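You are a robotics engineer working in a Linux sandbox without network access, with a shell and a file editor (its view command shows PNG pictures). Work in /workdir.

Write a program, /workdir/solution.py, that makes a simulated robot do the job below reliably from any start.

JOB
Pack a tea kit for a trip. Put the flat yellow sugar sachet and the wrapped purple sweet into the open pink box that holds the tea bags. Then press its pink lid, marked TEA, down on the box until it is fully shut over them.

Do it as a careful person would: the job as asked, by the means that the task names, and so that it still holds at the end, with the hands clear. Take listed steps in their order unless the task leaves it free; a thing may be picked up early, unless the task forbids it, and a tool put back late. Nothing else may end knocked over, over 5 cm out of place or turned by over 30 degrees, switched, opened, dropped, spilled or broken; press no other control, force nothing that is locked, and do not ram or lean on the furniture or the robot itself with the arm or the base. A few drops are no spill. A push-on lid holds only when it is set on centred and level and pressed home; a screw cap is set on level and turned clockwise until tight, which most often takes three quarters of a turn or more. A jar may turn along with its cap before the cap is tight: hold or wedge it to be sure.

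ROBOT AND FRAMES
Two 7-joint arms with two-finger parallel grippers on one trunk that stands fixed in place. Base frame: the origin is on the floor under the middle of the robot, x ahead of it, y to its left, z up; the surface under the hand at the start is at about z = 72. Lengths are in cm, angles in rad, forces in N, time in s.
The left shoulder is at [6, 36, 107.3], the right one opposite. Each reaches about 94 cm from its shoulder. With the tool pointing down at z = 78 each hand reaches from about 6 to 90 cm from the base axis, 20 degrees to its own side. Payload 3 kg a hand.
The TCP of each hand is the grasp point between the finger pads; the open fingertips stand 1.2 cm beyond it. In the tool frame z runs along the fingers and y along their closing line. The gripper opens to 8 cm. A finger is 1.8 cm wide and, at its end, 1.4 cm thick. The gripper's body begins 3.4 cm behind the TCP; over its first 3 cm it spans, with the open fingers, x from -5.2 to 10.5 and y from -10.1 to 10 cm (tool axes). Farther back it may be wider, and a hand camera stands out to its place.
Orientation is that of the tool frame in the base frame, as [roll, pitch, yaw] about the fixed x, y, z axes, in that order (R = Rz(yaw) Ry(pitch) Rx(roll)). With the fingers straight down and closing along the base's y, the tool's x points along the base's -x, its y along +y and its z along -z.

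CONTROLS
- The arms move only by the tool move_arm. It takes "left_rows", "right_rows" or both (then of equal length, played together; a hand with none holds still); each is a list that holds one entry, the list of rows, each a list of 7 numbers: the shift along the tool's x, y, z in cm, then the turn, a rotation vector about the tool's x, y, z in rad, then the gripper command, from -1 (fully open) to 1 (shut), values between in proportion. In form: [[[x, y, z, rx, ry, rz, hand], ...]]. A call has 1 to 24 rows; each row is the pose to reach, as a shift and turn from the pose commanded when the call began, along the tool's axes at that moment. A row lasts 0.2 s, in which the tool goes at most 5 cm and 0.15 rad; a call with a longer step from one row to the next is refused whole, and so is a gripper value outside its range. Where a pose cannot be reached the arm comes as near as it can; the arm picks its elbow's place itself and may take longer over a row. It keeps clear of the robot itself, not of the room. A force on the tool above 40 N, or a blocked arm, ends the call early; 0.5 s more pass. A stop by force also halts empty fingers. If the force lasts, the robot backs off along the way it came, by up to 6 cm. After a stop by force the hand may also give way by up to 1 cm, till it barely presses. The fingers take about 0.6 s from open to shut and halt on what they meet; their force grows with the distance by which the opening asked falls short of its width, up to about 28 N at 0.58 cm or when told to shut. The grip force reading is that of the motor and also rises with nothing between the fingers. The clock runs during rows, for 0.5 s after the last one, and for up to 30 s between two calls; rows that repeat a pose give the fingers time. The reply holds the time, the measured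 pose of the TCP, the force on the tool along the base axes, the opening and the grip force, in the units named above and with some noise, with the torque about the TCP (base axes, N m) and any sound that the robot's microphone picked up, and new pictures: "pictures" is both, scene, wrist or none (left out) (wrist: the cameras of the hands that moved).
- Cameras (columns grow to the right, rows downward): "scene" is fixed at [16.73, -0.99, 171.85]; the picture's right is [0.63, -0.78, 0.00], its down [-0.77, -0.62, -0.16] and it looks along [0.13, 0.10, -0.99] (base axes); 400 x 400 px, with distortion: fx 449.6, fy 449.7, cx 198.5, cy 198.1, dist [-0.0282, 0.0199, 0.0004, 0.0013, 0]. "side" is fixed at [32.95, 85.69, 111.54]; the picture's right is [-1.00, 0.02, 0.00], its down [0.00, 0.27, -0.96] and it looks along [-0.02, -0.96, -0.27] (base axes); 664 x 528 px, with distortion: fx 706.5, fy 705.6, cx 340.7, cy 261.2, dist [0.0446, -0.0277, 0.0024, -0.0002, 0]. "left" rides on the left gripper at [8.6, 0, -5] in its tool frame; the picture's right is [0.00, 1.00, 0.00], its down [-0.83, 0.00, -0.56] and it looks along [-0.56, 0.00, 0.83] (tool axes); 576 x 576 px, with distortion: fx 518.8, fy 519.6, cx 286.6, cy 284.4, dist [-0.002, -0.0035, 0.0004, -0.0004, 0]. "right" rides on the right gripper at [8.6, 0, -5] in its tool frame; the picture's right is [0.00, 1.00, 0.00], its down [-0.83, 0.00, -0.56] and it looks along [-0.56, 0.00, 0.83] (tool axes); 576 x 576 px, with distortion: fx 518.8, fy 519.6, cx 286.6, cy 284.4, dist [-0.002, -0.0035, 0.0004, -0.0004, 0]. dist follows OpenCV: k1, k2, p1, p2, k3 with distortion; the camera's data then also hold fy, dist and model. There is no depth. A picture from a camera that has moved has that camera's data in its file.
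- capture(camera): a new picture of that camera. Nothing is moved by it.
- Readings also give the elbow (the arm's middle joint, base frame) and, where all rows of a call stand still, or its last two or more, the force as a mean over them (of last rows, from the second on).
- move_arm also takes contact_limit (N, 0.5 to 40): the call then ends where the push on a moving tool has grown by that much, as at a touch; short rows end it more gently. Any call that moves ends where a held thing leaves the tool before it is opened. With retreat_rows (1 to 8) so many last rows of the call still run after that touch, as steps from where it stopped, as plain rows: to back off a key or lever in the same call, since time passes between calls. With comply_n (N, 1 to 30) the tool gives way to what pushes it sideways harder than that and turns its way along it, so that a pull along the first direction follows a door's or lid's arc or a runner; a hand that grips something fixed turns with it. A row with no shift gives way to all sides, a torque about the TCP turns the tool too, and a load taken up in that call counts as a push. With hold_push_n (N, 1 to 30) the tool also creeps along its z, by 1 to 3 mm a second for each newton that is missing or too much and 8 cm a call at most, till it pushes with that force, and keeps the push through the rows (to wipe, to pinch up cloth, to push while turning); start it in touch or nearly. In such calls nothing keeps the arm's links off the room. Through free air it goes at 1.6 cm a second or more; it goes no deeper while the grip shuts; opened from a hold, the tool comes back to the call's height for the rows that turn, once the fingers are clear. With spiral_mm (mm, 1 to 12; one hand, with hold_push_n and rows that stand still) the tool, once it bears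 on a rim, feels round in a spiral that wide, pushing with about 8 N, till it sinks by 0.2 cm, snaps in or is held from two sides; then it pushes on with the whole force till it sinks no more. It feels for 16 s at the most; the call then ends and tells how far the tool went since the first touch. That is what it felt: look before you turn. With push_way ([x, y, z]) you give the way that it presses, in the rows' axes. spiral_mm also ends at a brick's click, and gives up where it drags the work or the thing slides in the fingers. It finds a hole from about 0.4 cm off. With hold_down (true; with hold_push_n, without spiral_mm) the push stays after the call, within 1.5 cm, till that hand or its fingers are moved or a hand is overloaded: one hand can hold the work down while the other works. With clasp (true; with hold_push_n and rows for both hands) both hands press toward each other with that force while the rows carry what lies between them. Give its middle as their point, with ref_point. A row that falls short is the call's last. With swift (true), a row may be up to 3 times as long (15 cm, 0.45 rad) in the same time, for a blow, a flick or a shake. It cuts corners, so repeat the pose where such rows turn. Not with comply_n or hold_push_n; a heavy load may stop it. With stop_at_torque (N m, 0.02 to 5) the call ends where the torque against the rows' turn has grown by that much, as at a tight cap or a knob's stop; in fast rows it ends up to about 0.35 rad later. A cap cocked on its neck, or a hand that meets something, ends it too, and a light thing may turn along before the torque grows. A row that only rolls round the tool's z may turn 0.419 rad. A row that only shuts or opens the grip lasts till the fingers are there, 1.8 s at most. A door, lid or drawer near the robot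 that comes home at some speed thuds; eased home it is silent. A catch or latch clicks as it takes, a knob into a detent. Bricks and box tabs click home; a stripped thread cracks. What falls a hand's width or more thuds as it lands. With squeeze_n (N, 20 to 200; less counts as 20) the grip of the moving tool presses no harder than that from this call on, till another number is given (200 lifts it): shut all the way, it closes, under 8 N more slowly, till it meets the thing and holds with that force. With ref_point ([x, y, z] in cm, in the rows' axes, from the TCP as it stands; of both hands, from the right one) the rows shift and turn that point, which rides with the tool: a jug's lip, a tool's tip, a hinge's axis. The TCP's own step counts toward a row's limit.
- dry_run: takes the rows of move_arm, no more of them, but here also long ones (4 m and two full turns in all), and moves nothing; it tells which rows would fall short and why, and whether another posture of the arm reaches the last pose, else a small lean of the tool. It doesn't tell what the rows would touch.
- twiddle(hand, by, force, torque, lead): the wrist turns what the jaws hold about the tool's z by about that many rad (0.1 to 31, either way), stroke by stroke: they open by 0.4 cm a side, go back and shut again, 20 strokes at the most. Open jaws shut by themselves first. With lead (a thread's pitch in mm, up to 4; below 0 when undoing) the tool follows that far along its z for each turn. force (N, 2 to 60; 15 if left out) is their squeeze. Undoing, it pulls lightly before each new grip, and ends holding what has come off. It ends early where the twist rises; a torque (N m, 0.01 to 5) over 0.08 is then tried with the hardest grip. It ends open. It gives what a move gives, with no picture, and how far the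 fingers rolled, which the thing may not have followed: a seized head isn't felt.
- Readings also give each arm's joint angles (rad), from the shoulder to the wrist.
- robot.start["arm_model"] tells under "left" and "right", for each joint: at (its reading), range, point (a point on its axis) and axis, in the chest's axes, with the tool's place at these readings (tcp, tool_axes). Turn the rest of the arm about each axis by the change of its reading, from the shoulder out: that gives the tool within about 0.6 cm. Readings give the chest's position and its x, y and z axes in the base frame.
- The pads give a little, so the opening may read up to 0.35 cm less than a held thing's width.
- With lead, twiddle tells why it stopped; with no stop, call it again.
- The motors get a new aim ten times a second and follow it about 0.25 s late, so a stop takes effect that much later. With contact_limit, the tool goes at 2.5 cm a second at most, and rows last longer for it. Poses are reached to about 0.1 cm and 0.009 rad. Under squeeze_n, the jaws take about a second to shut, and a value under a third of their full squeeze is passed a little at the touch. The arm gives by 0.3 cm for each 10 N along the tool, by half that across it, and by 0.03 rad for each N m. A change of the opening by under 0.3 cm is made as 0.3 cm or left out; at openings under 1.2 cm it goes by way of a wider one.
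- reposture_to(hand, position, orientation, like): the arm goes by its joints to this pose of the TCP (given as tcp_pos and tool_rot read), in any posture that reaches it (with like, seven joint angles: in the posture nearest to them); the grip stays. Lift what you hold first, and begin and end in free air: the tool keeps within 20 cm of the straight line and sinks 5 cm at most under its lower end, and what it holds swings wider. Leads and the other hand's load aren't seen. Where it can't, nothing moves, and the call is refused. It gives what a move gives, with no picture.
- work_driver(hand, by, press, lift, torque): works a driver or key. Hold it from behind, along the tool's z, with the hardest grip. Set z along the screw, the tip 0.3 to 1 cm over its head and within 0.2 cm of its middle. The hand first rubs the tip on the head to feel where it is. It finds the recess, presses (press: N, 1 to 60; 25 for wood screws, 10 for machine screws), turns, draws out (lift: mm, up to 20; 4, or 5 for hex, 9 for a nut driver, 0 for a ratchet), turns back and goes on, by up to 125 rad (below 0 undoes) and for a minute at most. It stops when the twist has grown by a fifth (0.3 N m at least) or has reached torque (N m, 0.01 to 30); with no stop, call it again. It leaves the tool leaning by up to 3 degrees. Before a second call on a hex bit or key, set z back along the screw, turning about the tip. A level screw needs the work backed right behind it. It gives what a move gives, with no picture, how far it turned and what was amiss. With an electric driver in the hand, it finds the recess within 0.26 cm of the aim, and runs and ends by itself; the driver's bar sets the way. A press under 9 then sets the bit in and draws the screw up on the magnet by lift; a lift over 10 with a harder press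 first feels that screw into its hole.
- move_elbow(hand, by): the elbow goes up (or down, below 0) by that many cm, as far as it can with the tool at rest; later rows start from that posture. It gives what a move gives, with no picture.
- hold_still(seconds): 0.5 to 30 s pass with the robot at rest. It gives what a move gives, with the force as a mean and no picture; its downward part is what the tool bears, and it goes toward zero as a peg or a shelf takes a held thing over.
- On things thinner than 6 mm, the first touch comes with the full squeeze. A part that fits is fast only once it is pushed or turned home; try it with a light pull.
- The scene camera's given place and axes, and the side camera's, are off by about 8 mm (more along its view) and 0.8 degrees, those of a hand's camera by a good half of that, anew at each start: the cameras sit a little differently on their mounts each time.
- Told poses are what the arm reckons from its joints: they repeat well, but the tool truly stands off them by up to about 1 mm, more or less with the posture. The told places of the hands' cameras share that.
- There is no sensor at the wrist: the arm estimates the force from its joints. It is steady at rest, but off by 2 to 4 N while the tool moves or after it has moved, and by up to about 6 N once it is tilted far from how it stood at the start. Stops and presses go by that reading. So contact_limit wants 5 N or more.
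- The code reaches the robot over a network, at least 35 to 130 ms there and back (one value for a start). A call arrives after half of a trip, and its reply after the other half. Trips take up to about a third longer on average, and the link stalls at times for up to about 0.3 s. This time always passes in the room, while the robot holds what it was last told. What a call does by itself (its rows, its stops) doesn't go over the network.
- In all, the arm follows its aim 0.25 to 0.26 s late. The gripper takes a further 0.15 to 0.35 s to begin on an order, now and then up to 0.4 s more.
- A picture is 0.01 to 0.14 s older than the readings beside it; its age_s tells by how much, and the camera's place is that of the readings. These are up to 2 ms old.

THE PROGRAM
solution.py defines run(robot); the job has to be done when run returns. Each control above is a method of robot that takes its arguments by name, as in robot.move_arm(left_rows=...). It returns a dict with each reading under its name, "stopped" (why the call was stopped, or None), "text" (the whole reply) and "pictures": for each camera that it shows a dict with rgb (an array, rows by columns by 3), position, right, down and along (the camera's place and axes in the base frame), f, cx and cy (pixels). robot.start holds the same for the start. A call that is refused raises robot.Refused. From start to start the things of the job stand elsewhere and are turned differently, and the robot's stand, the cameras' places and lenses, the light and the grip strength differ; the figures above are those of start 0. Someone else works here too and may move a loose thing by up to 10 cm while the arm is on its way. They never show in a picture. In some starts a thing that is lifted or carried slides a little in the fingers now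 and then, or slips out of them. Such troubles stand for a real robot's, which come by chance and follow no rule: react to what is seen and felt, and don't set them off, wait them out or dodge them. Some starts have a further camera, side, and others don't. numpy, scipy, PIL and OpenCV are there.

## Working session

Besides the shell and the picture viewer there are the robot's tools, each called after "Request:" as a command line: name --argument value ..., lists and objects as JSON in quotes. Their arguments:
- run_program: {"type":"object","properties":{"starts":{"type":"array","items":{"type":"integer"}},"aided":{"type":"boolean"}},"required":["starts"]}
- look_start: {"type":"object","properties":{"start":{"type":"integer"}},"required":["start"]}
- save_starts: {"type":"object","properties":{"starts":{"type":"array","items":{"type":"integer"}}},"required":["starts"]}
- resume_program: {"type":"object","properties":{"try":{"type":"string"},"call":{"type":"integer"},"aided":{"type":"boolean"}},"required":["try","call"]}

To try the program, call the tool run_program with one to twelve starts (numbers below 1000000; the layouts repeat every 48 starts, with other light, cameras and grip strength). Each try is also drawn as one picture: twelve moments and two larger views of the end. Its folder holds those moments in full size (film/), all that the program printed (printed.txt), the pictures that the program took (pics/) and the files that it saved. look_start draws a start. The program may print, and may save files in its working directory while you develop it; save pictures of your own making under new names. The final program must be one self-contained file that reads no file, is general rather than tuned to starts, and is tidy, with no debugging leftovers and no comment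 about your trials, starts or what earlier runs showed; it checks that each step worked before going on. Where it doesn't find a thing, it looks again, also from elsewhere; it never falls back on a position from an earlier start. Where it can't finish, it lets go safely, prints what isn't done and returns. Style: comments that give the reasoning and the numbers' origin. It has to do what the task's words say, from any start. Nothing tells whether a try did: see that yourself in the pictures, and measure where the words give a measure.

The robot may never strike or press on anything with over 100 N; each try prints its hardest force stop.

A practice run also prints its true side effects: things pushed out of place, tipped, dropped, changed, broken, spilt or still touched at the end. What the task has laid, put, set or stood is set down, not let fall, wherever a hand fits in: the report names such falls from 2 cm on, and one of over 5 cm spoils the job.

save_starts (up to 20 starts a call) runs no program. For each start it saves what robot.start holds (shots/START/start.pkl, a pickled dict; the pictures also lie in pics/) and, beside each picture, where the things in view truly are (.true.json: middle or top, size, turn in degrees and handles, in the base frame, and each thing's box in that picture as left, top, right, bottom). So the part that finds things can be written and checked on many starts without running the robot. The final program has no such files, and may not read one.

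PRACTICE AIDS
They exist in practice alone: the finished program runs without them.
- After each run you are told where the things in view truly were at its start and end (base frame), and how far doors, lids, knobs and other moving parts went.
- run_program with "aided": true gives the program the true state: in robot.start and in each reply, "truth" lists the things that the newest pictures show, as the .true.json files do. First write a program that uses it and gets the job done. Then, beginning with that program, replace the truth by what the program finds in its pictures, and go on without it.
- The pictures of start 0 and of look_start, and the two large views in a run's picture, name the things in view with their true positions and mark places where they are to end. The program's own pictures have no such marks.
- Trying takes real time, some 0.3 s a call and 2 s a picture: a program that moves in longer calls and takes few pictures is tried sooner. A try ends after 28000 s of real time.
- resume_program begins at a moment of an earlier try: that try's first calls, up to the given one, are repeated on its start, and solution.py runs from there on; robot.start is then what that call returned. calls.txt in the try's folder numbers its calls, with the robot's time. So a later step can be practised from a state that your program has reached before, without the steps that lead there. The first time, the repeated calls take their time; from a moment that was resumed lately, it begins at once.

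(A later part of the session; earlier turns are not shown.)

```bash
cd /workdir; ls; wc -l src/*; cat src/a_head.py; cat src/d_job.py
```

```text
__pycache__
pics
runs
shots
solution.py
src
start0
tmp
tools
  101 src/a_head.py
  429 src/b_vision.py
  206 src/c_arm.py
  524 src/d_job.py
 1260 total
"""Pack the tea kit: sugar sachet and sweet into the open tea box, then shut its lid.

The scene camera only says roughly where things are. Everything that needs
precision is measured with a hand camera, whose mounting error is first
calibrated on the tea box. The lid has about 1 mm of play on the box, so a
held thing and the box are measured in one and the same picture just before
they meet. Lengths are in cm, angles in rad, forces in N.
"""
from contextlib import suppress
from functools import cached_property
from itertools import product

import cv2
import numpy as np
from scipy import ndimage
from scipy.spatial.transform import Rotation

SACHET, SWEET, LID, BOX, SHUT_BOX = "sachet", "sweet", "lid", "tea box", "shut box"

TABLE = 72.0            # from the task
RIM = 4.6               # the box's height
LID_HEIGHT = 1.1
SHUT_HEIGHT = 5.0       # the lid's skirt reaches 0.7 down over the rim
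ON_BOX = TABLE + 3.5    # a lid's middle lies at 3.9 or more on the box, at 2 to 3 leaning against it


# ------------------------------------------------------------------ geometry

def pose(position, rotation):
    result = np.eye(4)
    result[:3, :3], result[:3, 3] = rotation, position
    return result


def upright(x, y, z, yaw):
    """A level pose. All poses are 4 x 4 matrices, in the base frame unless it says otherwise."""
    return pose([x, y, z], Rotation.from_euler("z", yaw).as_matrix())


def offset(step):
    """The pose for a shift and a rotation vector, six numbers in all."""
    return pose(step[:3], Rotation.from_rotvec(step[3:]).as_matrix())


def step_of(transform):
    return np.r_[transform[:3, 3], Rotation.from_matrix(transform[:3, :3]).as_rotvec()]


def apply(transform, points):
    return points @ transform[:3, :3].T + transform[:3, 3]


def at_height(transform, z):
    return pose([*transform[:2, 3], z], transform[:3, :3])


def levelled(transform):
    return upright(*transform[:3, 3], yaw_of(transform))


def apart(first, second):
    return np.linalg.norm(first[:2, 3] - second[:2, 3])


def tilt_of(transform):
    return np.arccos(np.clip(transform[2, 2], -1, 1))


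def yaw_of(transform):
    return np.arctan2(transform[1, 0], transform[0, 0])


def wrap(angle, period=2 * np.pi):
    return (angle + period / 2) % period - period / 2


def ring(length, width, radius, z, facets=6):
    """A rectangle with rounded corners, level at height z."""
    points = []
    for quarter, (sx, sy) in enumerate(((1, 1), (-1, 1), (-1, -1), (1, -1))):
        for angle in (quarter + np.linspace(0, 1, facets + 1)) * np.pi / 2:
            points.append([sx * (length / 2 - radius) + radius * np.cos(angle),
                           sy * (width / 2 - radius) + radius * np.sin(angle), z])
    return np.array(points)


# Convex outlines, measured in close-up pictures. Each thing's origin is the
# middle of its underside and its x runs along its length.
BOX_RIM = ring(9.2, 6.6, 1.2, RIM - 0.03)
BOX_FOOT = ring(9.2, 6.6, 1.2, 0.6)             # below this the wall curves inward
LID_TOP = ring(10.06, 7.44, 1.5, LID_HEIGHT - 0.1, 4)       # its edge is chamfered
LID_SHAPE = np.vstack([ring(10.06, 7.44, 1.5, 0.0, 4), LID_TOP])
SHAPES = {
    BOX: np.vstack([BOX_FOOT, BOX_RIM]),
    LID: LID_SHAPE,
    SHUT_BOX: np.vstack([BOX_FOOT, LID_SHAPE + [0, 0, SHUT_HEIGHT - LID_HEIGHT]]),
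    SACHET: np.vstack([ring(10.0, 1.8, 0.0, 0.2, 0), ring(10.0, 1.8, 0.0, 0.45, 0)]),
    SWEET: np.vstack([ring(3.6, 2.0, 0.0, 0.55, 0), ring(1.8, 1.6, 0.0, 1.1, 0)]),
}


# ----------------------------------------------------------------------- job

LOOKOUT = TABLE + 23.0          # the hand camera sees 13 cm to each side from here
HOVER = TABLE + 10.0            # fingertips 1.8 over the cups
# The underside of a carried thing passes 1 cm over the cups, or over the box if no cup is near its way.
HIGH_CARRY, LOW_CARRY = TABLE + 8.0, TABLE + RIM + 1.0
NEAR_BOX = 12.0                 # within this of its middle, the lid or the sachet may touch the box
TRIES = 12                      # for each step; a slip can cost three, with a push and a new grasp

# The fingertips' height over the table. Low gives the pads most of a thing's
# side; high lets the hand's body, 4.6 above them, pass over the shut sugar box.
LOW_TIPS, HIGH_TIPS = 0.18, 0.55
# What the pads read with a thing between them. The sweet is 1.1 thick, 1.85 wide and 3.6 long.
GRIP_WIDTHS = {SACHET: (0.2, 2.2), SWEET: (0.7, 4.0), LID: (6.95, 7.75)}

# Grasps as a shift along the thing and a turn against it. Up to 0.9 rad the
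# closing fingers turn a small thing into line. The others are a last resort.
GRASPS = {
    SACHET: [(0, turn) for turn in (0, -0.3, 0.3)] + [(shift, 0) for shift in (-2.0, 2.0, -3.5, 3.5)],
    SWEET: [(0, turn) for turn in (0, -0.25, 0.25, -0.5, 0.5, -0.9, 0.9, -1.25, 1.25, np.pi / 2)],
    LID: [(shift, 0) for shift in (0, -1.5, 1.5, -2.8, 2.8)],
}

# Where things go, in the box's frame. The sachet only fits along a diagonal;
# the sweet goes on the tea bags beside it, with the fingers clear of the walls.
# The tea bags reach up to 2.8 and the sachet on them to 3.5.
IN_BOX = {SACHET: upright(0, 0, 2.9, np.radians(30)), SWEET: upright(-1.45, 0.75, 3.4, np.radians(62))}


class NotFound(Setback):
    """A search of the whole table was in vain."""


def opening_for(name, turn):
    """Wide enough to pass a thing that lies askew, with 0.4 to spare on each side."""
    if name == LID:
        return WIDE_OPEN
    return 2.0 * abs(np.cos(turn)) + 3.6 * abs(np.sin(turn)) + 0.8


class Job:
    """The steps of the job, and what is known of the things between them."""

    def __init__(self, robot):
        self.robot = robot
        self.arms = [Arm(robot, "left"), Arm(robot, "right")]
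        self.arm = None             # the one at work; the other is parked
        self.places = {}            # where each thing was last seen
        self.first_seen = {}        # (x, y) at which each thing was first found
        self.holding = None         # the name of the thing in the hand
        self.held = None            # its pose in the hand's frame
        self.off_slope = False      # whether it was taken off a slope, and so may hang askew
        self.around = None          # the surroundings from which it was taken
        self.failed = []            # hand poses that met something or missed
        self.contents = set()       # what has been seen in the box; None if that may have changed
        self.box_views = []         # the pictures in which it was seen
        self.lid_on = False         # once it is, lifting the lid would take the box along
        # A picture with nothing to measure in it may also trip the arithmetic; that too calls for a new look.
        self.setbacks = (Setback, robot.Refused, ValueError, IndexError, cv2.error)

    def use(self, arm):
        """Only one arm is over the things at a time; None parks both."""
        for other in self.arms:
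            if other is not arm:
                other.park()
        self.arm = arm

    def arm_for(self, where):
        """The arm that reaches this place and the box with most ease, else the one nearer its own."""
        box = self.places.get(BOX, where)

        def merit(arm):
            there = arm.room(where[:2, 3])
            both = min(there, arm.room(box[:2, 3]))
            staying = (arm is self.arm) * (6.0 if apart(where, box) < NEAR_BOX else 2.0)
            return min(both, 6.0) + staying if both > 0 else there - 100.0
        return max(self.arms, key=merit)

    def off_table(self, spots):
        """How far spots lie outside the area that is known to be table.

        Its edge does not show against the dark floor, but it must reach round the things that stood on it.
        """
        known = np.array(list(self.first_seen.values()))
        return np.maximum(np.maximum(known.min(0) - spots, spots - known.max(0) - [8.0, 0.0]), 0).max(-1)

    # ------------------------------------------------------------ looking

    def look(self, lifted=True):
        """A hand camera picture. A held thing is checked anew in each, as it may slide or slip out."""
        shot, hand, name = self.arm.look(), self.arm.at, self.holding
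        if name is None:
            return shot
        held = self.held
        if name == LID:
            # Over the box only half of its outline shows, so a new fit has to be clearly the better one.
            _, unmoved = fit(LID, shot, hand @ held, [1e-6] * 6, (2,))
            where, support = fit(LID, shot, hand @ held, IN_HAND, (40, 20, 8, 3, 2))
            held = np.linalg.inv(hand) @ where if support > max(unmoved + 0.08, 0.4) else held
            print("   held lid", step_of(np.linalg.inv(hand) @ where).round(3), round(unmoved, 2), round(support, 2), self.arm.width)  #DBG
        else:
            seen = held_by_mark(name, shot, hand, held, lifted)
            # The sweet shows in the pads' reading, but the soft sachet has to be seen.
            held = seen if seen is not None or name == SACHET else held
        if held is None or not GRIP_WIDTHS[name][0] < self.arm.width < GRIP_WIDTHS[name][1]:
            self.let_go()           # of whatever else the fingers may have caught
            raise Setback(f"the {name} is not in the fingers")
        self.held = held
        shot.hidden = ndimage.binary_dilation(shot.region(apply(hand @ held, SHAPES[name])), iterations=10)
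        return shot

    def guesses(self, name):
        """Places worth a close look: the last known, the scene camera's, then a hand camera's sweep."""
        if name in self.places:
            yield self.places[name]
        self.use(None)
        scene = Shot(self.robot.capture(camera="scene")["pictures"]["scene"])
        for other in {SACHET, SWEET, LID} - {name} - set(self.places):
            for where in spot(other, scene)[:1]:
                self.places[other] = where
        yield from spot(name, scene)[:3]
        if name != BOX:             # the scene camera misses what lies on or against the box
            yield from (self.places[BOX] @ upright(0, y, 0, 0) for y in (5, -5))
        for arm in self.arms:
            for distance, heading in ((36, 0.2), (40, 0.7), (45, 1.1), (62, 0.7), (60, 0.25)):
                self.use(arm)
                arm.fly(arm.from_polar(distance, -heading * arm.sign, TABLE + 32.0, arm.sign * np.pi / 4))
                yield from spot(name, arm.look())[:2]

    def find(self, name, arm=None):
        """Returns a picture from over the thing, in which it has been recognised and measured."""
        for where in self.guesses(name):
            for _ in range(3):
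                self.use(arm or self.arm_for(where))
                self.arm.fly(self.arm.above(where, LOOKOUT, 5.0))
                shot = self.look()
                guess, where = where, measure(name, shot, where)
                if where is None and name == LID:       # fallen on or against the box, it is known by its label
                    labels = spot_marks(LID, shot, TABLE + 3.0)
                    where = nearest([label for label in labels if apart(label, self.places[BOX]) < NEAR_BOX], guess)
                print("  look", name, self.arm.side, guess[:2, 3].round(2), None if where is None else (where[:3, 3].round(2), np.degrees(yaw_of(where)).round(1)))  #DBG
                if where is None:
                    break
                if apart(where, guess) < 3.5:           # else it may be cut off by the picture's border
                    self.places[name] = where
                    self.first_seen.setdefault(name, where[:2, 3])
                    return shot
        raise NotFound(f"the {name} is nowhere to be seen")

    def calibrate(self, arm):
        """Find the hand camera's mounting error from views of the box all round the wrist's range."""
        # An arm that only hands something over may not reach the box; the lid serves as well.
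        name = LID if arm.room(self.places[BOX][:2, 3]) < -3.0 else BOX
        self.find(name, arm)
        target, shots = self.places[name], []
        distance, heading = arm.polar(target)[:2]
        for twist, z, shift in ((-1.3, 14, (3, -3)), (-0.4, 10, (0, 0)), (0.5, 20, (5, 1)), (1.4, 11, (1, 2))):
            view = arm.from_polar(distance, heading, TABLE + z, twist) @ upright(*shift, 0, 0)
            arm.travel(arm.within_ring(view), HOVER)
            shots.append(arm.look())

        def placing(numbers, shot):
            shift = shot.camera @ np.linalg.inv(shot.camera @ offset(numbers[3:]))
            return shift @ target @ upright(numbers[0], numbers[1], 0, numbers[2])

        # The task gives about 0.5 cm and 0.01 rad for the mounting error.
        numbers, support = fit_edges(name, shots, placing, [2, 2, 0.3] + [0.5] * 3 + [0.01] * 3,
                                     (45, 30, 15, 6, 3, 2))
        print("  calib", arm.side, numbers.round(3), np.round(support, 2))  #DBG
        if min(support) < 0.5:
            raise Setback(f"the views of the {name} do not agree")
        arm.mount, arm.calibrated = arm.mount @ offset(numbers[3:]), True
        print('  mount', arm.side, step_of(arm.mount).round(5).tolist())  #DBG
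        self.places[name] = target @ upright(numbers[0], numbers[1], 0, numbers[2])

    def views_round(self, name):
        """Pictures of a thing from four sides, by the calibrated camera of the arm that is to handle it."""
        shots = [self.find(name)]
        arm = self.arm_for(self.places[name])
        if arm is not self.arm or not arm.calibrated:
            if not arm.calibrated:
                self.calibrate(arm)
            shots = [self.find(name, arm)]
        first = arm.polar(arm.at)[3]
        for twist in sorted(wrap(first + np.pi / 2 * np.arange(1, 4)), key=lambda twist: -twist * np.sign(first)):
            view = arm.from_polar(*arm.polar(self.places[name])[:2], LOOKOUT, np.clip(twist, -2.5, 2.5))
            arm.fly(arm.within_ring(view @ upright(3.0, 0, 0, 0)))
            shots.append(arm.look())
        return shots

    def survey(self, name):
        """Find how a thing lies, which after a slip need not be flat on the table, and what is round it."""
        shots = self.views_round(name)
        guess = self.places[name]
        flat = [measure(LID, shot, guess) for shot in shots] if name == LID else []
        where = nearest([where for where in flat if where is not None], guess)
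        if where is None:
            where = locate(name, shots, guess)
        print("  survey", name, None if where is None else (where[:3, 3].round(2), np.degrees(yaw_of(where)).round(1)), sum(w is not None for w in flat))  #DBG
        if where is None:
            raise Setback(f"the views of the {name} do not agree")
        if name == LID and where[2, 3] > ON_BOX and apart(where, self.places[BOX]) > 6.0:
< truncated lines 319-368 >
...ABLE + 2.5       # on or in the box, the fingers feel their way
        for (shift, turn), flip in product(GRASPS[name], (0, np.pi)):
            grasp, opening = upright(shift, 0, 0, turn + flip), opening_for(name, turn)
            gap = self.around.clearance(where @ grasp, opening) if where[2, 3] < above_all else np.inf
            merit = min(gap, 0.4) - 0.05 * abs(shift) - 0.25 * abs(turn) - self.drawbacks(where @ grasp)
            options.append((merit, grasp, opening))
        return max(options, key=lambda option: option[0])

    def choose_push(self, name):
        """The push along one of a thing's axes that best frees it: the hand's first and last pose, or None."""
        around, where, options = self.around, self.places[name], []
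        half = SHAPES[name][:, :2].max(0)
        twists = np.pi / 2 * np.arange(4)
        for quarter, side, twist, length in product(range(4), (0, -0.7, 0.7), twists, (3, 5, 7, 9, 11)):
            way, rear = where @ upright(0, 0, 0, quarter * np.pi / 2), half[quarter % 2]
            path = [way @ upright(x - rear, side, 0, twist) for x in np.linspace(-2.3, length - 1.2, 4)]
            gap = min(*(around.clearance(hand, 0.0) for hand in path),
                      around.gap(around.to_any, way, 0, length + rear, 0, 0))
            end = way @ upright(length, 0, 0, -quarter * np.pi / 2)
            freed = around.room_for(name, end)          # the fingers need 3
            merit = (5 * (min(gap, 0.4) - self.drawbacks(path[0])) + 4 * min(freed, 0.5) + min(freed, 3.2)
                     - 0.15 * length - abs(side) - 3 * self.off_table(end[:2, 3]))
            if gap > -0.1:
                options.append((merit, path[0], path[-1]))
        print("  push", len(options), *[(round(o[0], 2), o[1][:2, 3].round(1), o[2][:2, 3].round(1)) for o in sorted(options, key=lambda o: -o[0])[:1]])  #DBG
        return max(options, key=lambda option: option[0])[1:] if options else None

    def push_free(self, name, first, last):
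        """Slide a thing along the table with the shut fingers."""
        arm = self.arm
        # A leaning lid is met just under its middle.
        z = FINGERTIP + max(self.places[name][2, 3] - 0.3, TABLE + (LOW_TIPS if name == SACHET else HIGH_TIPS))
        self.failed.append(first)
        arm.opening = 0.0
        arm.travel(at_height(first, HOVER), HOVER)
        arm.move(at_height(first, z), 0.2, contact_limit=TOUCH)
        arm.move(at_height(last, z), 0.3, contact_limit=TOUCH)
        arm.move(at_height(last @ offset(step_of(np.linalg.inv(last) @ first) * 0.1), z + 0.3))
        arm.rise_to(HOVER, 1.0)
        self.places[name] = pose(self.places[name][:3, 3] + 0.8 * (last - first)[:3, 3], self.places[name][:3, :3])

    def pick(self, name):
        """Take a thing, measuring it again on the way down, and check after a short lift that it came along."""
        self.survey(name)
        arm, base = self.arm, self.places[name][2, 3]
        merit, grasp, opening = self.choose_grasp(name)
        print("  grasp", step_of(grasp)[[0, 5]].round(2), round(merit, 2))  #DBG
        leaning = name == LID and TABLE < base < ON_BOX
        push = self.choose_push(name) if merit < (0.15 if leaning else -0.4) else None
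        if push:
            self.push_free(name, *push)
            raise Setback(f"the {name} had to be pushed free first")

        arm.opening = opening
        arm.travel(at_height(self.places[name] @ grasp, HOVER), HOVER)
        if base == TABLE:
            arm.move(at_height(self.look_again(name) @ grasp, TABLE + 6.3), 1.0, contact_limit=TOUCH)
            arm.settle(at_height(self.look_again(name) @ grasp, TABLE + 6.3), 0.1)
        hand = self.places[name] @ grasp
        self.failed.append(hand)            # until it has proved good
        arm.move(at_height(hand, base + 3.0 + 1.5 * leaning), 0.4, contact_limit=TOUCH)
        arm.settle(at_height(hand, base + 3.0 + 1.5 * leaning), 0.06 if name == LID else 0.1)
        if base == TABLE:
            low_things = [self.places[thing] for thing in (BOX, LID) if thing in self.places]
            tips = HIGH_TIPS if name == SWEET and self.around.overhangs(hand, low_things) else LOW_TIPS
            if arm.feel(TABLE + FINGERTIP + tips, 0.2) and arm.at[2, 3] > TABLE + FINGERTIP + HIGH_TIPS + 0.1:
                raise Setback(f"something is in the way beside the {name}")
        elif arm.feel(base + FINGERTIP - (1.0 if leaning else 0.3), 0.05):      # what it lies on may stop the fingers
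            arm.rise_to(arm.at[2, 3] + 0.1)
        self.holding, self.held = name, upright(-grasp[0, 3] * grasp[0, 0], 0, base - arm.at[2, 3], 0)
        self.off_slope = leaning or (name == SACHET and base > TABLE)
        if name == SACHET:
            arm.pinch()
        else:
            arm.grip(0.0, squeeze_n=20)         # the least there is
        print("  grip", arm.width, arm.reading("gripper_force"), arm.at[:3, 3].round(2))  #DBG
        self.look(lifted=False)
        arm.rise_to(arm.at[2, 3] + 2.0, 0.5)
        self.look()
        self.failed.pop()

    def hand_for(self, place):
        """The level hand pose that has the held thing over a place, with its lowest point at that height."""
        lowest = apply(self.held, SHAPES[self.holding] * [1, 1, 0])[:, 2].min()
        return at_height(place @ np.linalg.inv(levelled(self.held)), place[2, 3] - lowest)

    def carry_to(self, place):
        """Carry the held thing to over a place; returns that place, turned the way the wrist prefers."""
        arm, around = self.arm, self.around
        if abs(arm.polar(self.hand_for(place))[3]) > np.pi / 2:
            place = place @ upright(0, 0, 0, np.pi)
        goal = self.hand_for(at_height(place, LOW_CARRY))
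        # The lid and the fingers on it reach 5.7 from its middle.
        gap = min(around.gap(around.to_tall, hand @ self.held, 0, 0, 0, 0) for hand in arm.swing(goal, 0))
        print("  carry", round(gap, 1))  #DBG
        # Hanging askew by 0.5 rad, an end of the lid or the sachet is 2.5 lower than its middle.
        height = (HIGH_CARRY if gap < 6.7 else LOW_CARRY) + 2.5 * self.off_slope
        goal = self.hand_for(at_height(place, height))
        arm.travel(goal, goal[2, 3])
        return place

    def let_go(self):
        """Open by only 0.7, as the box's walls leave no more room, and rise clear."""
        arm, name = self.arm, self.holding
        self.places[name] = upright(*(arm.at @ self.held)[:2, 3], TABLE, yaw_of(arm.at))
        self.holding = None
        if name in IN_BOX and apart(self.places[name], self.places[BOX]) < NEAR_BOX:
            self.contents = None
        arm.grip(min(arm.width + 0.7, WIDE_OPEN))
        arm.rise_to(max(arm.at[2, 3] + 2.0, TABLE + 7.0), 1.0)

    def free_place(self):
        """A place near the held thing's last, where any grasp has room and one arm reaches it and the box."""
        arm, around, origin = self.arm, self.around, self.places[self.holding]
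        spots, box = around.spots, self.places[BOX][:2, 3]
        onward = np.max([np.minimum(other.room(spots), other.room(box) + 3.0) for other in self.arms], 0)
        # The hand's body reaches 10.5 from its middle, the lid with the fingers 7.
        margin = np.min([around.to_tall - 10.5, around.to_any - 7.0, arm.room(spots), onward], 0)
        merit = (np.minimum(margin, 2.5) - 0.02 * np.linalg.norm(spots - origin[:2, 3], axis=-1)
                 - 10 * self.off_table(spots))
        for spot in spots[::4, ::4].reshape(-1, 2)[np.argsort(-merit[::4, ::4], None)[:1000]]:
            place = upright(*spot, TABLE, yaw_of(origin))
            if min(around.room_for(self.holding, place), around.clearance(self.hand_for(place), arm.width + 0.7)) > 0.3:
                print("  aside", spot.round(1), merit.max().round(2))  #DBG
                return place
        return at_height(origin, TABLE)

    def lay_aside(self, at_once=False):
        """Set the held thing down at a free place or, if the way there is barred, right where it is."""
        arm = self.arm
        place = at_height(levelled(arm.at @ self.held), TABLE) if at_once else self.carry_to(self.free_place())
        self.look()
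        if not arm.feel(self.hand_for(place)[2, 3] + 1.0, 0.3):
            arm.feel(self.hand_for(place)[2, 3] + 0.05, 0.05)
        self.let_go()

    def fetch(self, name):
        """End up holding a thing squarely, in a hand that reaches the box."""
        self.pick(name)
        by_its_ends = name == SWEET and self.arm.width > 2.2
        askew = self.off_slope or by_its_ends or tilt_of(self.held) > 0.1
        # Beside the sweet, the fingers have only 0.4 to spare at the box's wall.
        off_middle = abs(self.held[0, 3]) > (0.4 if name == SWEET else 1.2)
        if askew or off_middle or self.arm.room(self.places[BOX][:2, 3]) < 0:
            raise Setback(f"the {name} has to be laid down and taken anew")

    # ------------------------------------------------------------ packing

    def line_up(self, place, heights, within):
        """Bring the held thing over a place in the box's frame, measuring again at each height."""
        arm = self.arm
        place = np.linalg.inv(self.places[BOX]) @ self.carry_to(self.places[BOX] @ place)
        for height in heights:
            self.check_box()
            goal = at_height(self.places[BOX] @ place, TABLE + height) @ np.linalg.inv(self.held)
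            arm.move(goal, 1.0, contact_limit=TOUCH)
        arm.settle(goal, within)
        return place

    def pack(self, name):
        """Set a thing down on the tea bags and see that it lies inside."""
        if self.is_packed(name):
            return
        self.fetch(name)
        arm = self.arm
        self.line_up(IN_BOX[name], (RIM + 1.0, RIM + 1.0), 0.06)
        z = TABLE + IN_BOX[name][2, 3] - self.held[2, 3]
        if arm.feel(z, 0.25) and arm.at[2, 3] > z + 0.45:       # on the rim, the sweet stops 0.7 short
            raise Setback(f"the {name} caught on the box")
        print("  down", arm.at[:3, 3].round(2), arm.reading("ft_force"))  #DBG
        self.check_box()
        self.let_go()
        if not self.is_packed(name):
            raise Setback(f"the {name} does not lie inside the box")

    def set_lid_on(self):
        """Set the lid on, centred and level, and push it home while it is still in the fingers."""
        for name in IN_BOX:         # does nothing unless one of them has come out again
            self.pack(name)
        self.fetch(LID)
        arm = self.arm
        place = self.line_up(np.eye(4), (RIM + 0.5, RIM + 0.3), 0.04)
        for _ in range(3):
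            self.check_box()
            # Seen from this side, a lid that sits true seems 0.045 short of the box's middle.
            aim = at_height(self.places[BOX] @ place, TABLE + RIM + 0.3) @ upright(-0.045, 0, 0, 0)
            error = step_of(np.linalg.inv(arm.at @ self.held) @ aim)
            print("  aim", error.round(3))  #DBG
            arm.settle(aim @ np.linalg.inv(self.held))
            if abs(error * [1, 1, 0, 3, 3, 4]).max() < 0.07:
                break
        home = TABLE + SHUT_HEIGHT - LID_HEIGHT
        arm.snapped = False
        touched = arm.feel(home - self.held[2, 3] - 0.3, 0.05)
        if not arm.snapped:
            self.check_box()
            lid = arm.at @ self.held
            print("  seat", touched, lid[:3, 3].round(2), tilt_of(lid).round(3), step_of(np.linalg.inv(lid) @ self.places[BOX] @ place)[[0, 1, 5]].round(3))  #DBG
            # The skirt slides on freely to 0.2 above home; riding on the rim it stays 0.45 higher.
            if not touched or lid[2, 3] > home + 0.4 or tilt_of(lid) > 0.025:
                arm.rise_to(arm.at[2, 3] + 1.0, 0.2)
                raise Setback("the lid did not slide over the rim")
        arm.feel(arm.at[2, 3] - 1.0, 0.05, 18.0)        # the task gives 6 to 30 N for a push fit
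        print("  press", (arm.at @ self.held)[:3, 3].round(2), arm.snapped)  #DBG
        self.lid_on = True
        self.let_go()

    def press_lid(self):
        """Press on the lid's middle with the shut fingers, and feel how high it then stands."""
        arm, top = self.arm, TABLE + SHUT_HEIGHT + FINGERTIP
        arm.grip(0.0)
        arm.travel(at_height(nearest([self.places[BOX]], arm.at), HOVER), HOVER)
        arm.feel(top + 0.3, 0.2)
        arm.feel(arm.at[2, 3] - 1.6, 0.07, 25.0)        # the arm gives by 1.2 under that force
        proud = arm.at[2, 3] - top
        print("  fingertips", round(proud, 3), arm.snapped, arm.reading("ft_force"))  #DBG
        arm.rise_to(HOVER, 1.0)
        if not arm.snapped and abs(proud) > 0.18:       # before it snaps, the lid stands 0.2 proud
            self.lid_on = False
            raise Setback("the lid is not fully shut")

    def shut(self):
        """The lid counts as shut if it was heard to snap and is seen on the box; else it is pressed once more."""
        if not self.lid_on:
            self.set_lid_on()
        arm = self.arm
        arm.travel(arm.above(self.places[BOX], TABLE + 15.0))
        where, support = fit(SHUT_BOX, arm.look(), self.places[BOX])
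        print("  shut", round(support, 2), step_of(np.linalg.inv(self.places[BOX]) @ where).round(2))  #DBG
        if support > 0.6:
            self.places[BOX] = upright(*where[:2, 3], TABLE, yaw_of(where))
        if not arm.snapped or support <= 0.6:
            self.press_lid()

    # ------------------------------------------------------------ the whole

    def insist(self, step, *arguments):
        """Repeat a step after each setback; tells whether it worked in the end."""
        searches = 0
        for _ in range(TRIES):
            try:
                step(*arguments)
                return True
            except self.setbacks as why:
                print(f"Setback: {why}.")
                searches += isinstance(why, NotFound)
            self.recover()
            if searches == 2:
                break
        return False

    def recover(self):
        """End up over everything with an empty hand: a held thing would block the camera's view."""
        for attempt in range(TRIES):
            with suppress(*self.setbacks):
                if self.holding:
                    self.look()             # if it has slipped out, this notes where
                    self.lay_aside(at_once=attempt >= 2)
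                if self.arm and self.arm.at[2, 3] < HOVER:
                    self.arm.rise_to(HOVER, 1.0)
                return


def run(robot):
    job = Job(robot)
    shut = (job.insist(job.find, BOX) and job.insist(job.pack, SACHET) and job.insist(job.pack, SWEET)
            and job.insist(job.shut))
    job.insist(job.use, None)
    if shut:
        print("Done: the sachet and the sweet are in the tea box and its lid is shut.")
    else:
        missing = [f"the {name} is not known to be packed; " for name in IN_BOX if name not in (job.contents or ())]
        print(f"Not done: {''.join(missing)}the tea box is not shut.")
```

```bash
cd /workdir; sed -n 210,275p src/d_job.py; echo ------; cat src/c_arm.py
```

```text
        self.around = Surroundings(name, self.places[name], self.places[BOX], shots, self.box_views)

    def look_again(self, name):
        """Measure a thing on the table from where the hand is; someone may have moved it."""
        before = self.places[name]
        where = measure(name, self.look(), before, 0.5)
        print("  again", name, None if where is None else step_of(np.linalg.inv(before) @ where)[[0, 1, 5]].round(3))  #DBG
        if where is not None:
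            self.places[name] = where
        if where is None or apart(where, before) > 1.0 or abs(wrap(yaw_of(where) - yaw_of(before))) > 0.3:
            raise Setback(f"the {name} is no longer where it was")
        return where

    def check_box(self):
        """Measure the box in a picture that also shows the held thing, so their errors cancel."""
        shot, before = self.look(), self.places[BOX]
        where, support = fit(BOX, shot, before)
        print("   box", step_of(np.linalg.inv(before) @ where).round(3), round(support, 2))  #DBG
        if support < 0.5:
            self.contents = None            # so that it is looked for and into again
            raise Setback("the box is no longer where it was")
        self.places[BOX] = upright(*where[:2, 3], TABLE, yaw_of(where))

    def is_packed(self, name):
        """Whether a thing lies in the box. It looks from four sides if the contents may have changed."""
        if self.contents is None:
            self.box_views = self.views_round(BOX)
            self.contents = {thing for thing in IN_BOX if lies_inside(thing, self.box_views, self.places[BOX])}
        return name in self.contents

    # ------------------------------------------------------------ picking

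    def drawbacks(self, hand):
        """What speaks against a hand pose, in cm of clearance: a twisted wrist, or failures there."""
        twist = abs(self.arm.polar(hand)[3])
        failures = sum(abs(step_of(np.linalg.inv(hand) @ old)[[0, 1, 5]] / [1, 1, 0.15]).max() < 1
                       for old in self.failed)
        return 0.02 * twist + 10.0 * (twist > 2.6) + 0.3 * failures

    def choose_grasp(self, name):
        """The plainest grasp with room for the hand: its merit, its pose in the thing's frame, its opening."""
        where, options = self.places[name], []
        above_all = ON_BOX if name == LID else TABLE + 2.5       # on or in the box, the fingers feel their way
        for (shift, turn), flip in product(GRASPS[name], (0, np.pi)):
            grasp, opening = upright(shift, 0, 0, turn + flip), opening_for(name, turn)
            gap = self.around.clearance(where @ grasp, opening) if where[2, 3] < above_all else np.inf
            merit = min(gap, 0.4) - 0.05 * abs(shift) - 0.25 * abs(turn) - self.drawbacks(where @ grasp)
            options.append((merit, grasp, opening))
        return max(options, key=lambda option: option[0])

    def choose_push(self, name):
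        """The push along one of a thing's axes that best frees it: the hand's first and last pose, or None."""
        around, where, options = self.around, self.places[name], []
        half = SHAPES[name][:, :2].max(0)
        twists = np.pi / 2 * np.arange(4)
        for quarter, side, twist, length in product(range(4), (0, -0.7, 0.7), twists, (3, 5, 7, 9, 11)):
            way, rear = where @ upright(0, 0, 0, quarter * np.pi / 2), half[quarter % 2]
            path = [way @ upright(x - rear, side, 0, twist) for x in np.linspace(-2.3, length - 1.2, 4)]
            gap = min(*(around.clearance(hand, 0.0) for hand in path),
                      around.gap(around.to_any, way, 0, length + rear, 0, 0))
            end = way @ upright(length, 0, 0, -quarter * np.pi / 2)
            freed = around.room_for(name, end)          # the fingers need 3
            merit = (5 * (min(gap, 0.4) - self.drawbacks(path[0])) + 4 * min(freed, 0.5) + min(freed, 3.2)
                     - 0.15 * length - abs(side) - 3 * self.off_table(end[:2, 3]))
            if gap > -0.1:
                options.append((merit, path[0], path[-1]))
------
# ---------------------------------------------------------------------- arms

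FINGERS_DOWN = np.diag([1.0, -1.0, -1.0, 1.0])      # turns an upright frame into the tool's
FINGERTIP = 1.2                 # beyond the TCP
# A finger's outline from its pad outward, with 0.1 to spare: 1.4 thick at the tip, 2.6 at the root.
FINGER = np.array([[x, y, z] for x in (-1.0, 1.0) for y, z in ((-0.1, -1.3), (1.5, -1.3), (2.7, 3.4), (-0.1, 3.4))])
WIDE_OPEN = 8.0
CRUISE = TABLE + 14.0           # an empty hand passes 5 cm over the cups
# The TCP's level distance from the shoulder, fingers down: the elbow meets its
# stop at 29 and the arm is stretched out at 79.
NEAREST, FARTHEST = 31.0, 77.0
TOUCH = 6.0                     # the force reading is off by up to 4 N in motion


class Setback(Exception):
    """A step did not work out; the job looks again and repeats it."""


class Arm:
    """One arm. Its poses are upright frames at the TCP, with x toward the hand camera."""

    def __init__(self, robot, side):
        self.robot, self.side, self.reply = robot, side, robot.start
        self.sign = 1.0 if side == "left" else -1.0
        self.shoulder = np.array([6.0, 36.0 * self.sign])       # from the task
        self.opening = WIDE_OPEN
        # The camera's pose on the hand. Its told place and the hand's differ by
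        # up to 2 mm as the wrist turns, so it is read once and then calibrated.
        self.mount = np.linalg.inv(self.at) @ Shot(robot.start["pictures"][side]).camera
        self.calibrated = False
        self.casts = []             # the colour cast of each of its pictures
        self.snapped = False        # whether the microphone has heard a lid snap home

    def reading(self, name):
        return np.asarray(self.reply[f"{self.side}_{name}"], float)

    @property
    def at(self):
        turn = Rotation.from_euler("xyz", self.reading("tool_rot"))
        return pose(self.reading("tcp_pos"), turn.as_matrix()) @ FINGERS_DOWN

    @property
    def width(self):
        return float(self.reading("grip_width"))

    def polar(self, where):
        """Distance and heading from the shoulder, height, and the wrist's twist.

        The twist counts from the middle of the last joint's range of +-2.87.
        """
        away = where[:2, 3] - self.shoulder
        heading = np.arctan2(away[1], away[0])
        twist = wrap(yaw_of(where) - np.pi - heading + self.sign * np.pi / 4)
        return np.array([np.linalg.norm(away), heading, where[2, 3], twist])

    def from_polar(self, distance, heading, z, twist):
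        x, y = self.shoulder + distance * np.array([np.cos(heading), np.sin(heading)])
        return upright(x, y, z, twist + np.pi + heading - self.sign * np.pi / 4)

    def room(self, spots):
        """How far spots (x, y) lie inside the ring that this arm works well in."""
        distance = np.linalg.norm(spots - self.shoulder, axis=-1)
        return np.minimum(distance - NEAREST, FARTHEST - distance)

    def within_ring(self, where):
        distance, *rest = self.polar(where)
        return self.from_polar(np.clip(distance, NEAREST, FARTHEST), *rest)

    def easier_way(self, where):
        """All the things look the same after half a turn: pick the way that twists the wrist less."""
        return where if abs(self.polar(where)[3]) <= np.pi / 2 else where @ upright(0, 0, 0, np.pi)

    def above(self, where, z, back=0.0):
        """A pose over a place, turned like it, drawn back toward the camera's side, within the ring."""
        return self.within_ring(self.easier_way(at_height(where, z)) @ upright(back, 0, 0, 0))

    def follow(self, path, **options):
        """Pass through these poses, one a row. Returns why the robot stopped early, or None."""
        grip = float(np.clip(1 - 2 * self.opening / WIDE_OPEN, -1, 1))
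        for first in range(0, len(path), 24):
            to_tool = np.linalg.inv(self.at @ FINGERS_DOWN)
            rows = [[*map(float, step_of(to_tool @ where @ FINGERS_DOWN)), grip]
                    for where in path[first:first + 24]]
            self.reply = self.robot.move_arm(**{f"{self.side}_rows": [rows]}, **options)
            self.snapped |= "snap" in self.reply["text"]
            if self.reply["stopped"]:
                return self.reply["stopped"]
        return None

    def line(self, goal, step=3.0):
        """The poses on the straight way to a goal; a row may go 5 cm and 0.15 rad at most."""
        start = self.at
        change = step_of(np.linalg.inv(start) @ goal)
        count = int(max(np.linalg.norm(change[:3]) / step, np.linalg.norm(change[3:]) / 0.12)) + 1
        return [start @ offset(change * (k + 1) / count) for k in range(count)]

    def move(self, goal, step=3.0, **options):
        stopped = self.follow(self.line(goal, step), **options)
        if stopped:
            raise Setback(f"the {self.side} arm was stopped: {stopped}")

    def settle(self, goal, within=0.04):
        """Friction leaves the arm up to 1 mm off after each move, so it corrects until it is there."""
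        for _ in range(6):
            error = abs(step_of(np.linalg.inv(self.at) @ goal) * [1, 1, 0.5, 6, 6, 6]).max()
            if error < within:
                return
            if np.linalg.norm(self.reading("ft_force")) > TOUCH + 2.0:
                raise Setback(f"the {self.side} hand bears on something")
            self.move(goal)
        if error > 0.3:
            raise Setback(f"the {self.side} arm does not reach its goal")

    def feel(self, z, step, force=TOUCH):
        """Creep down toward height z; tells whether a touch ended that."""
        return self.follow(self.line(at_height(self.at, z), step), contact_limit=force) is not None

    def rise_to(self, z, step=3.0):
        self.move(at_height(self.at, z), step)

    def swing(self, goal, height):
        """The way across to a goal, no lower than height. It goes round the shoulder, so it stays in the ring."""
        start, end = self.polar(self.at), self.polar(goal)
        start[2], end[2] = max(start[2], height), max(end[2], height)
        change = end - start
        length = np.linalg.norm([change[0], change[1] * max(start[0], end[0]), change[2]])
        count = int(max(length / 4.0, abs(change[1] + change[3]) / 0.12)) + 1
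        return [self.from_polar(*(start + change * k / count)) for k in range(count + 1)]

    def travel(self, goal, height=CRUISE):
        """Up, across and down."""
        first, *path = self.swing(goal, height)
        if first[2, 3] > self.at[2, 3] + 0.3 or tilt_of(self.at) > 0.03:
            self.move(first)
        stopped = self.follow(path)
        if stopped:
            raise Setback(f"the {self.side} arm was stopped: {stopped}")
        if abs(step_of(np.linalg.inv(self.at) @ goal) / [1, 1, 1, 0.1, 0.1, 0.1]).max() > 0.3:
            self.move(goal)

    def plain_posture(self, where):
        """The joint angles that have the whole arm in one upright plane. The sizes are the arm model's."""
        distance, heading, z, twist = self.polar(where)
        out, up = distance - 8.8, z + 20.7 - 107.3          # from the shoulder to the wrist
        upper, fore, span = 32.66, 39.28, np.hypot(out, up)
        at_shoulder = np.arccos(np.clip((upper ** 2 + span ** 2 - fore ** 2) / (2 * upper * span), -1, 1))
        at_elbow = np.arccos(np.clip((upper ** 2 + fore ** 2 - span ** 2) / (2 * upper * fore), -1, 1))
        lean = np.arctan2(out, up) - at_shoulder - 0.255    # both links are cranked at the elbow
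        bend = np.pi - at_elbow + 0.467
        return np.array([-self.sign * heading, lean, 0, bend, 0, np.pi - lean - bend, self.sign * twist - np.pi / 4])

    def fly(self, goal):
        """Go by the joints to a pose high over the table.

        That undoes the drift of the elbow, which rows alone would let wander
        until a joint meets its stop or the other arm's way is barred.
        """
        if goal[2, 3] > self.at[2, 3] + 0.5:
            self.rise_to(goal[2, 3])
        angles = Rotation.from_matrix((goal @ FINGERS_DOWN)[:3, :3]).as_euler("xyz")
        try:
            self.reply = self.robot.reposture_to(hand=self.side, position=goal[:3, 3].tolist(),
                                                 orientation=angles.tolist(), like=self.plain_posture(goal).tolist())
        except self.robot.Refused:
            self.travel(goal)           # rows at least come as near as they can
        if self.reply["stopped"]:
            raise Setback(f"the {self.side} arm was stopped: {self.reply['stopped']}")

    def park(self):
        """Out to the arm's own side and high: clear of the other arm and of the scene camera's view."""
        goal = self.from_polar(42.0, 0.6 * self.sign, TABLE + 30.0, self.sign * np.pi / 4)
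        if np.linalg.norm(goal[:3, 3] - self.at[:3, 3]) > 1.0:
            self.fly(goal)

    def grip(self, opening, **options):
        self.opening = opening
        self.follow([self.at], **options)

    def pinch(self):
        """Hold the soft, 1.7 wide sachet by its own spring of about 1.3 N; the least squeeze would crush it.

        It keeps every dent, so the jaws stop just short of it, then close in their
        least and slowest steps until it pushes back. At the touch they may overshoot
        by 0.2 and would then open again, so they are told to stay where they landed.
        Empty, they read under 0.3 N.
        """
        self.grip(1.8, squeeze_n=200)
        for opening in (1.42, 1.1, 0.8, 0.5):
            self.grip(opening)
            forces = []
            for _ in range(4):
                self.grip(max(self.width, opening - 0.2))
                forces.append(self.reading("gripper_force"))
            print("   pinch", opening, self.width, np.array(forces))  #DBG
            if np.mean(forces[1:]) > 0.6:
                return

    def look(self):
        """A picture from the hand camera. The row at rest keeps it from being older than the pose."""
        self.move(self.at, pictures="wrist")
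        shot = Shot(self.reply["pictures"][self.side], self.at @ self.mount, self.casts)
        for side in (1, -1):
            shot.fingers |= shot.region(apply(self.at, (FINGER + [0, self.width / 2, 0]) * [1, side, 1]))
        return shot
```

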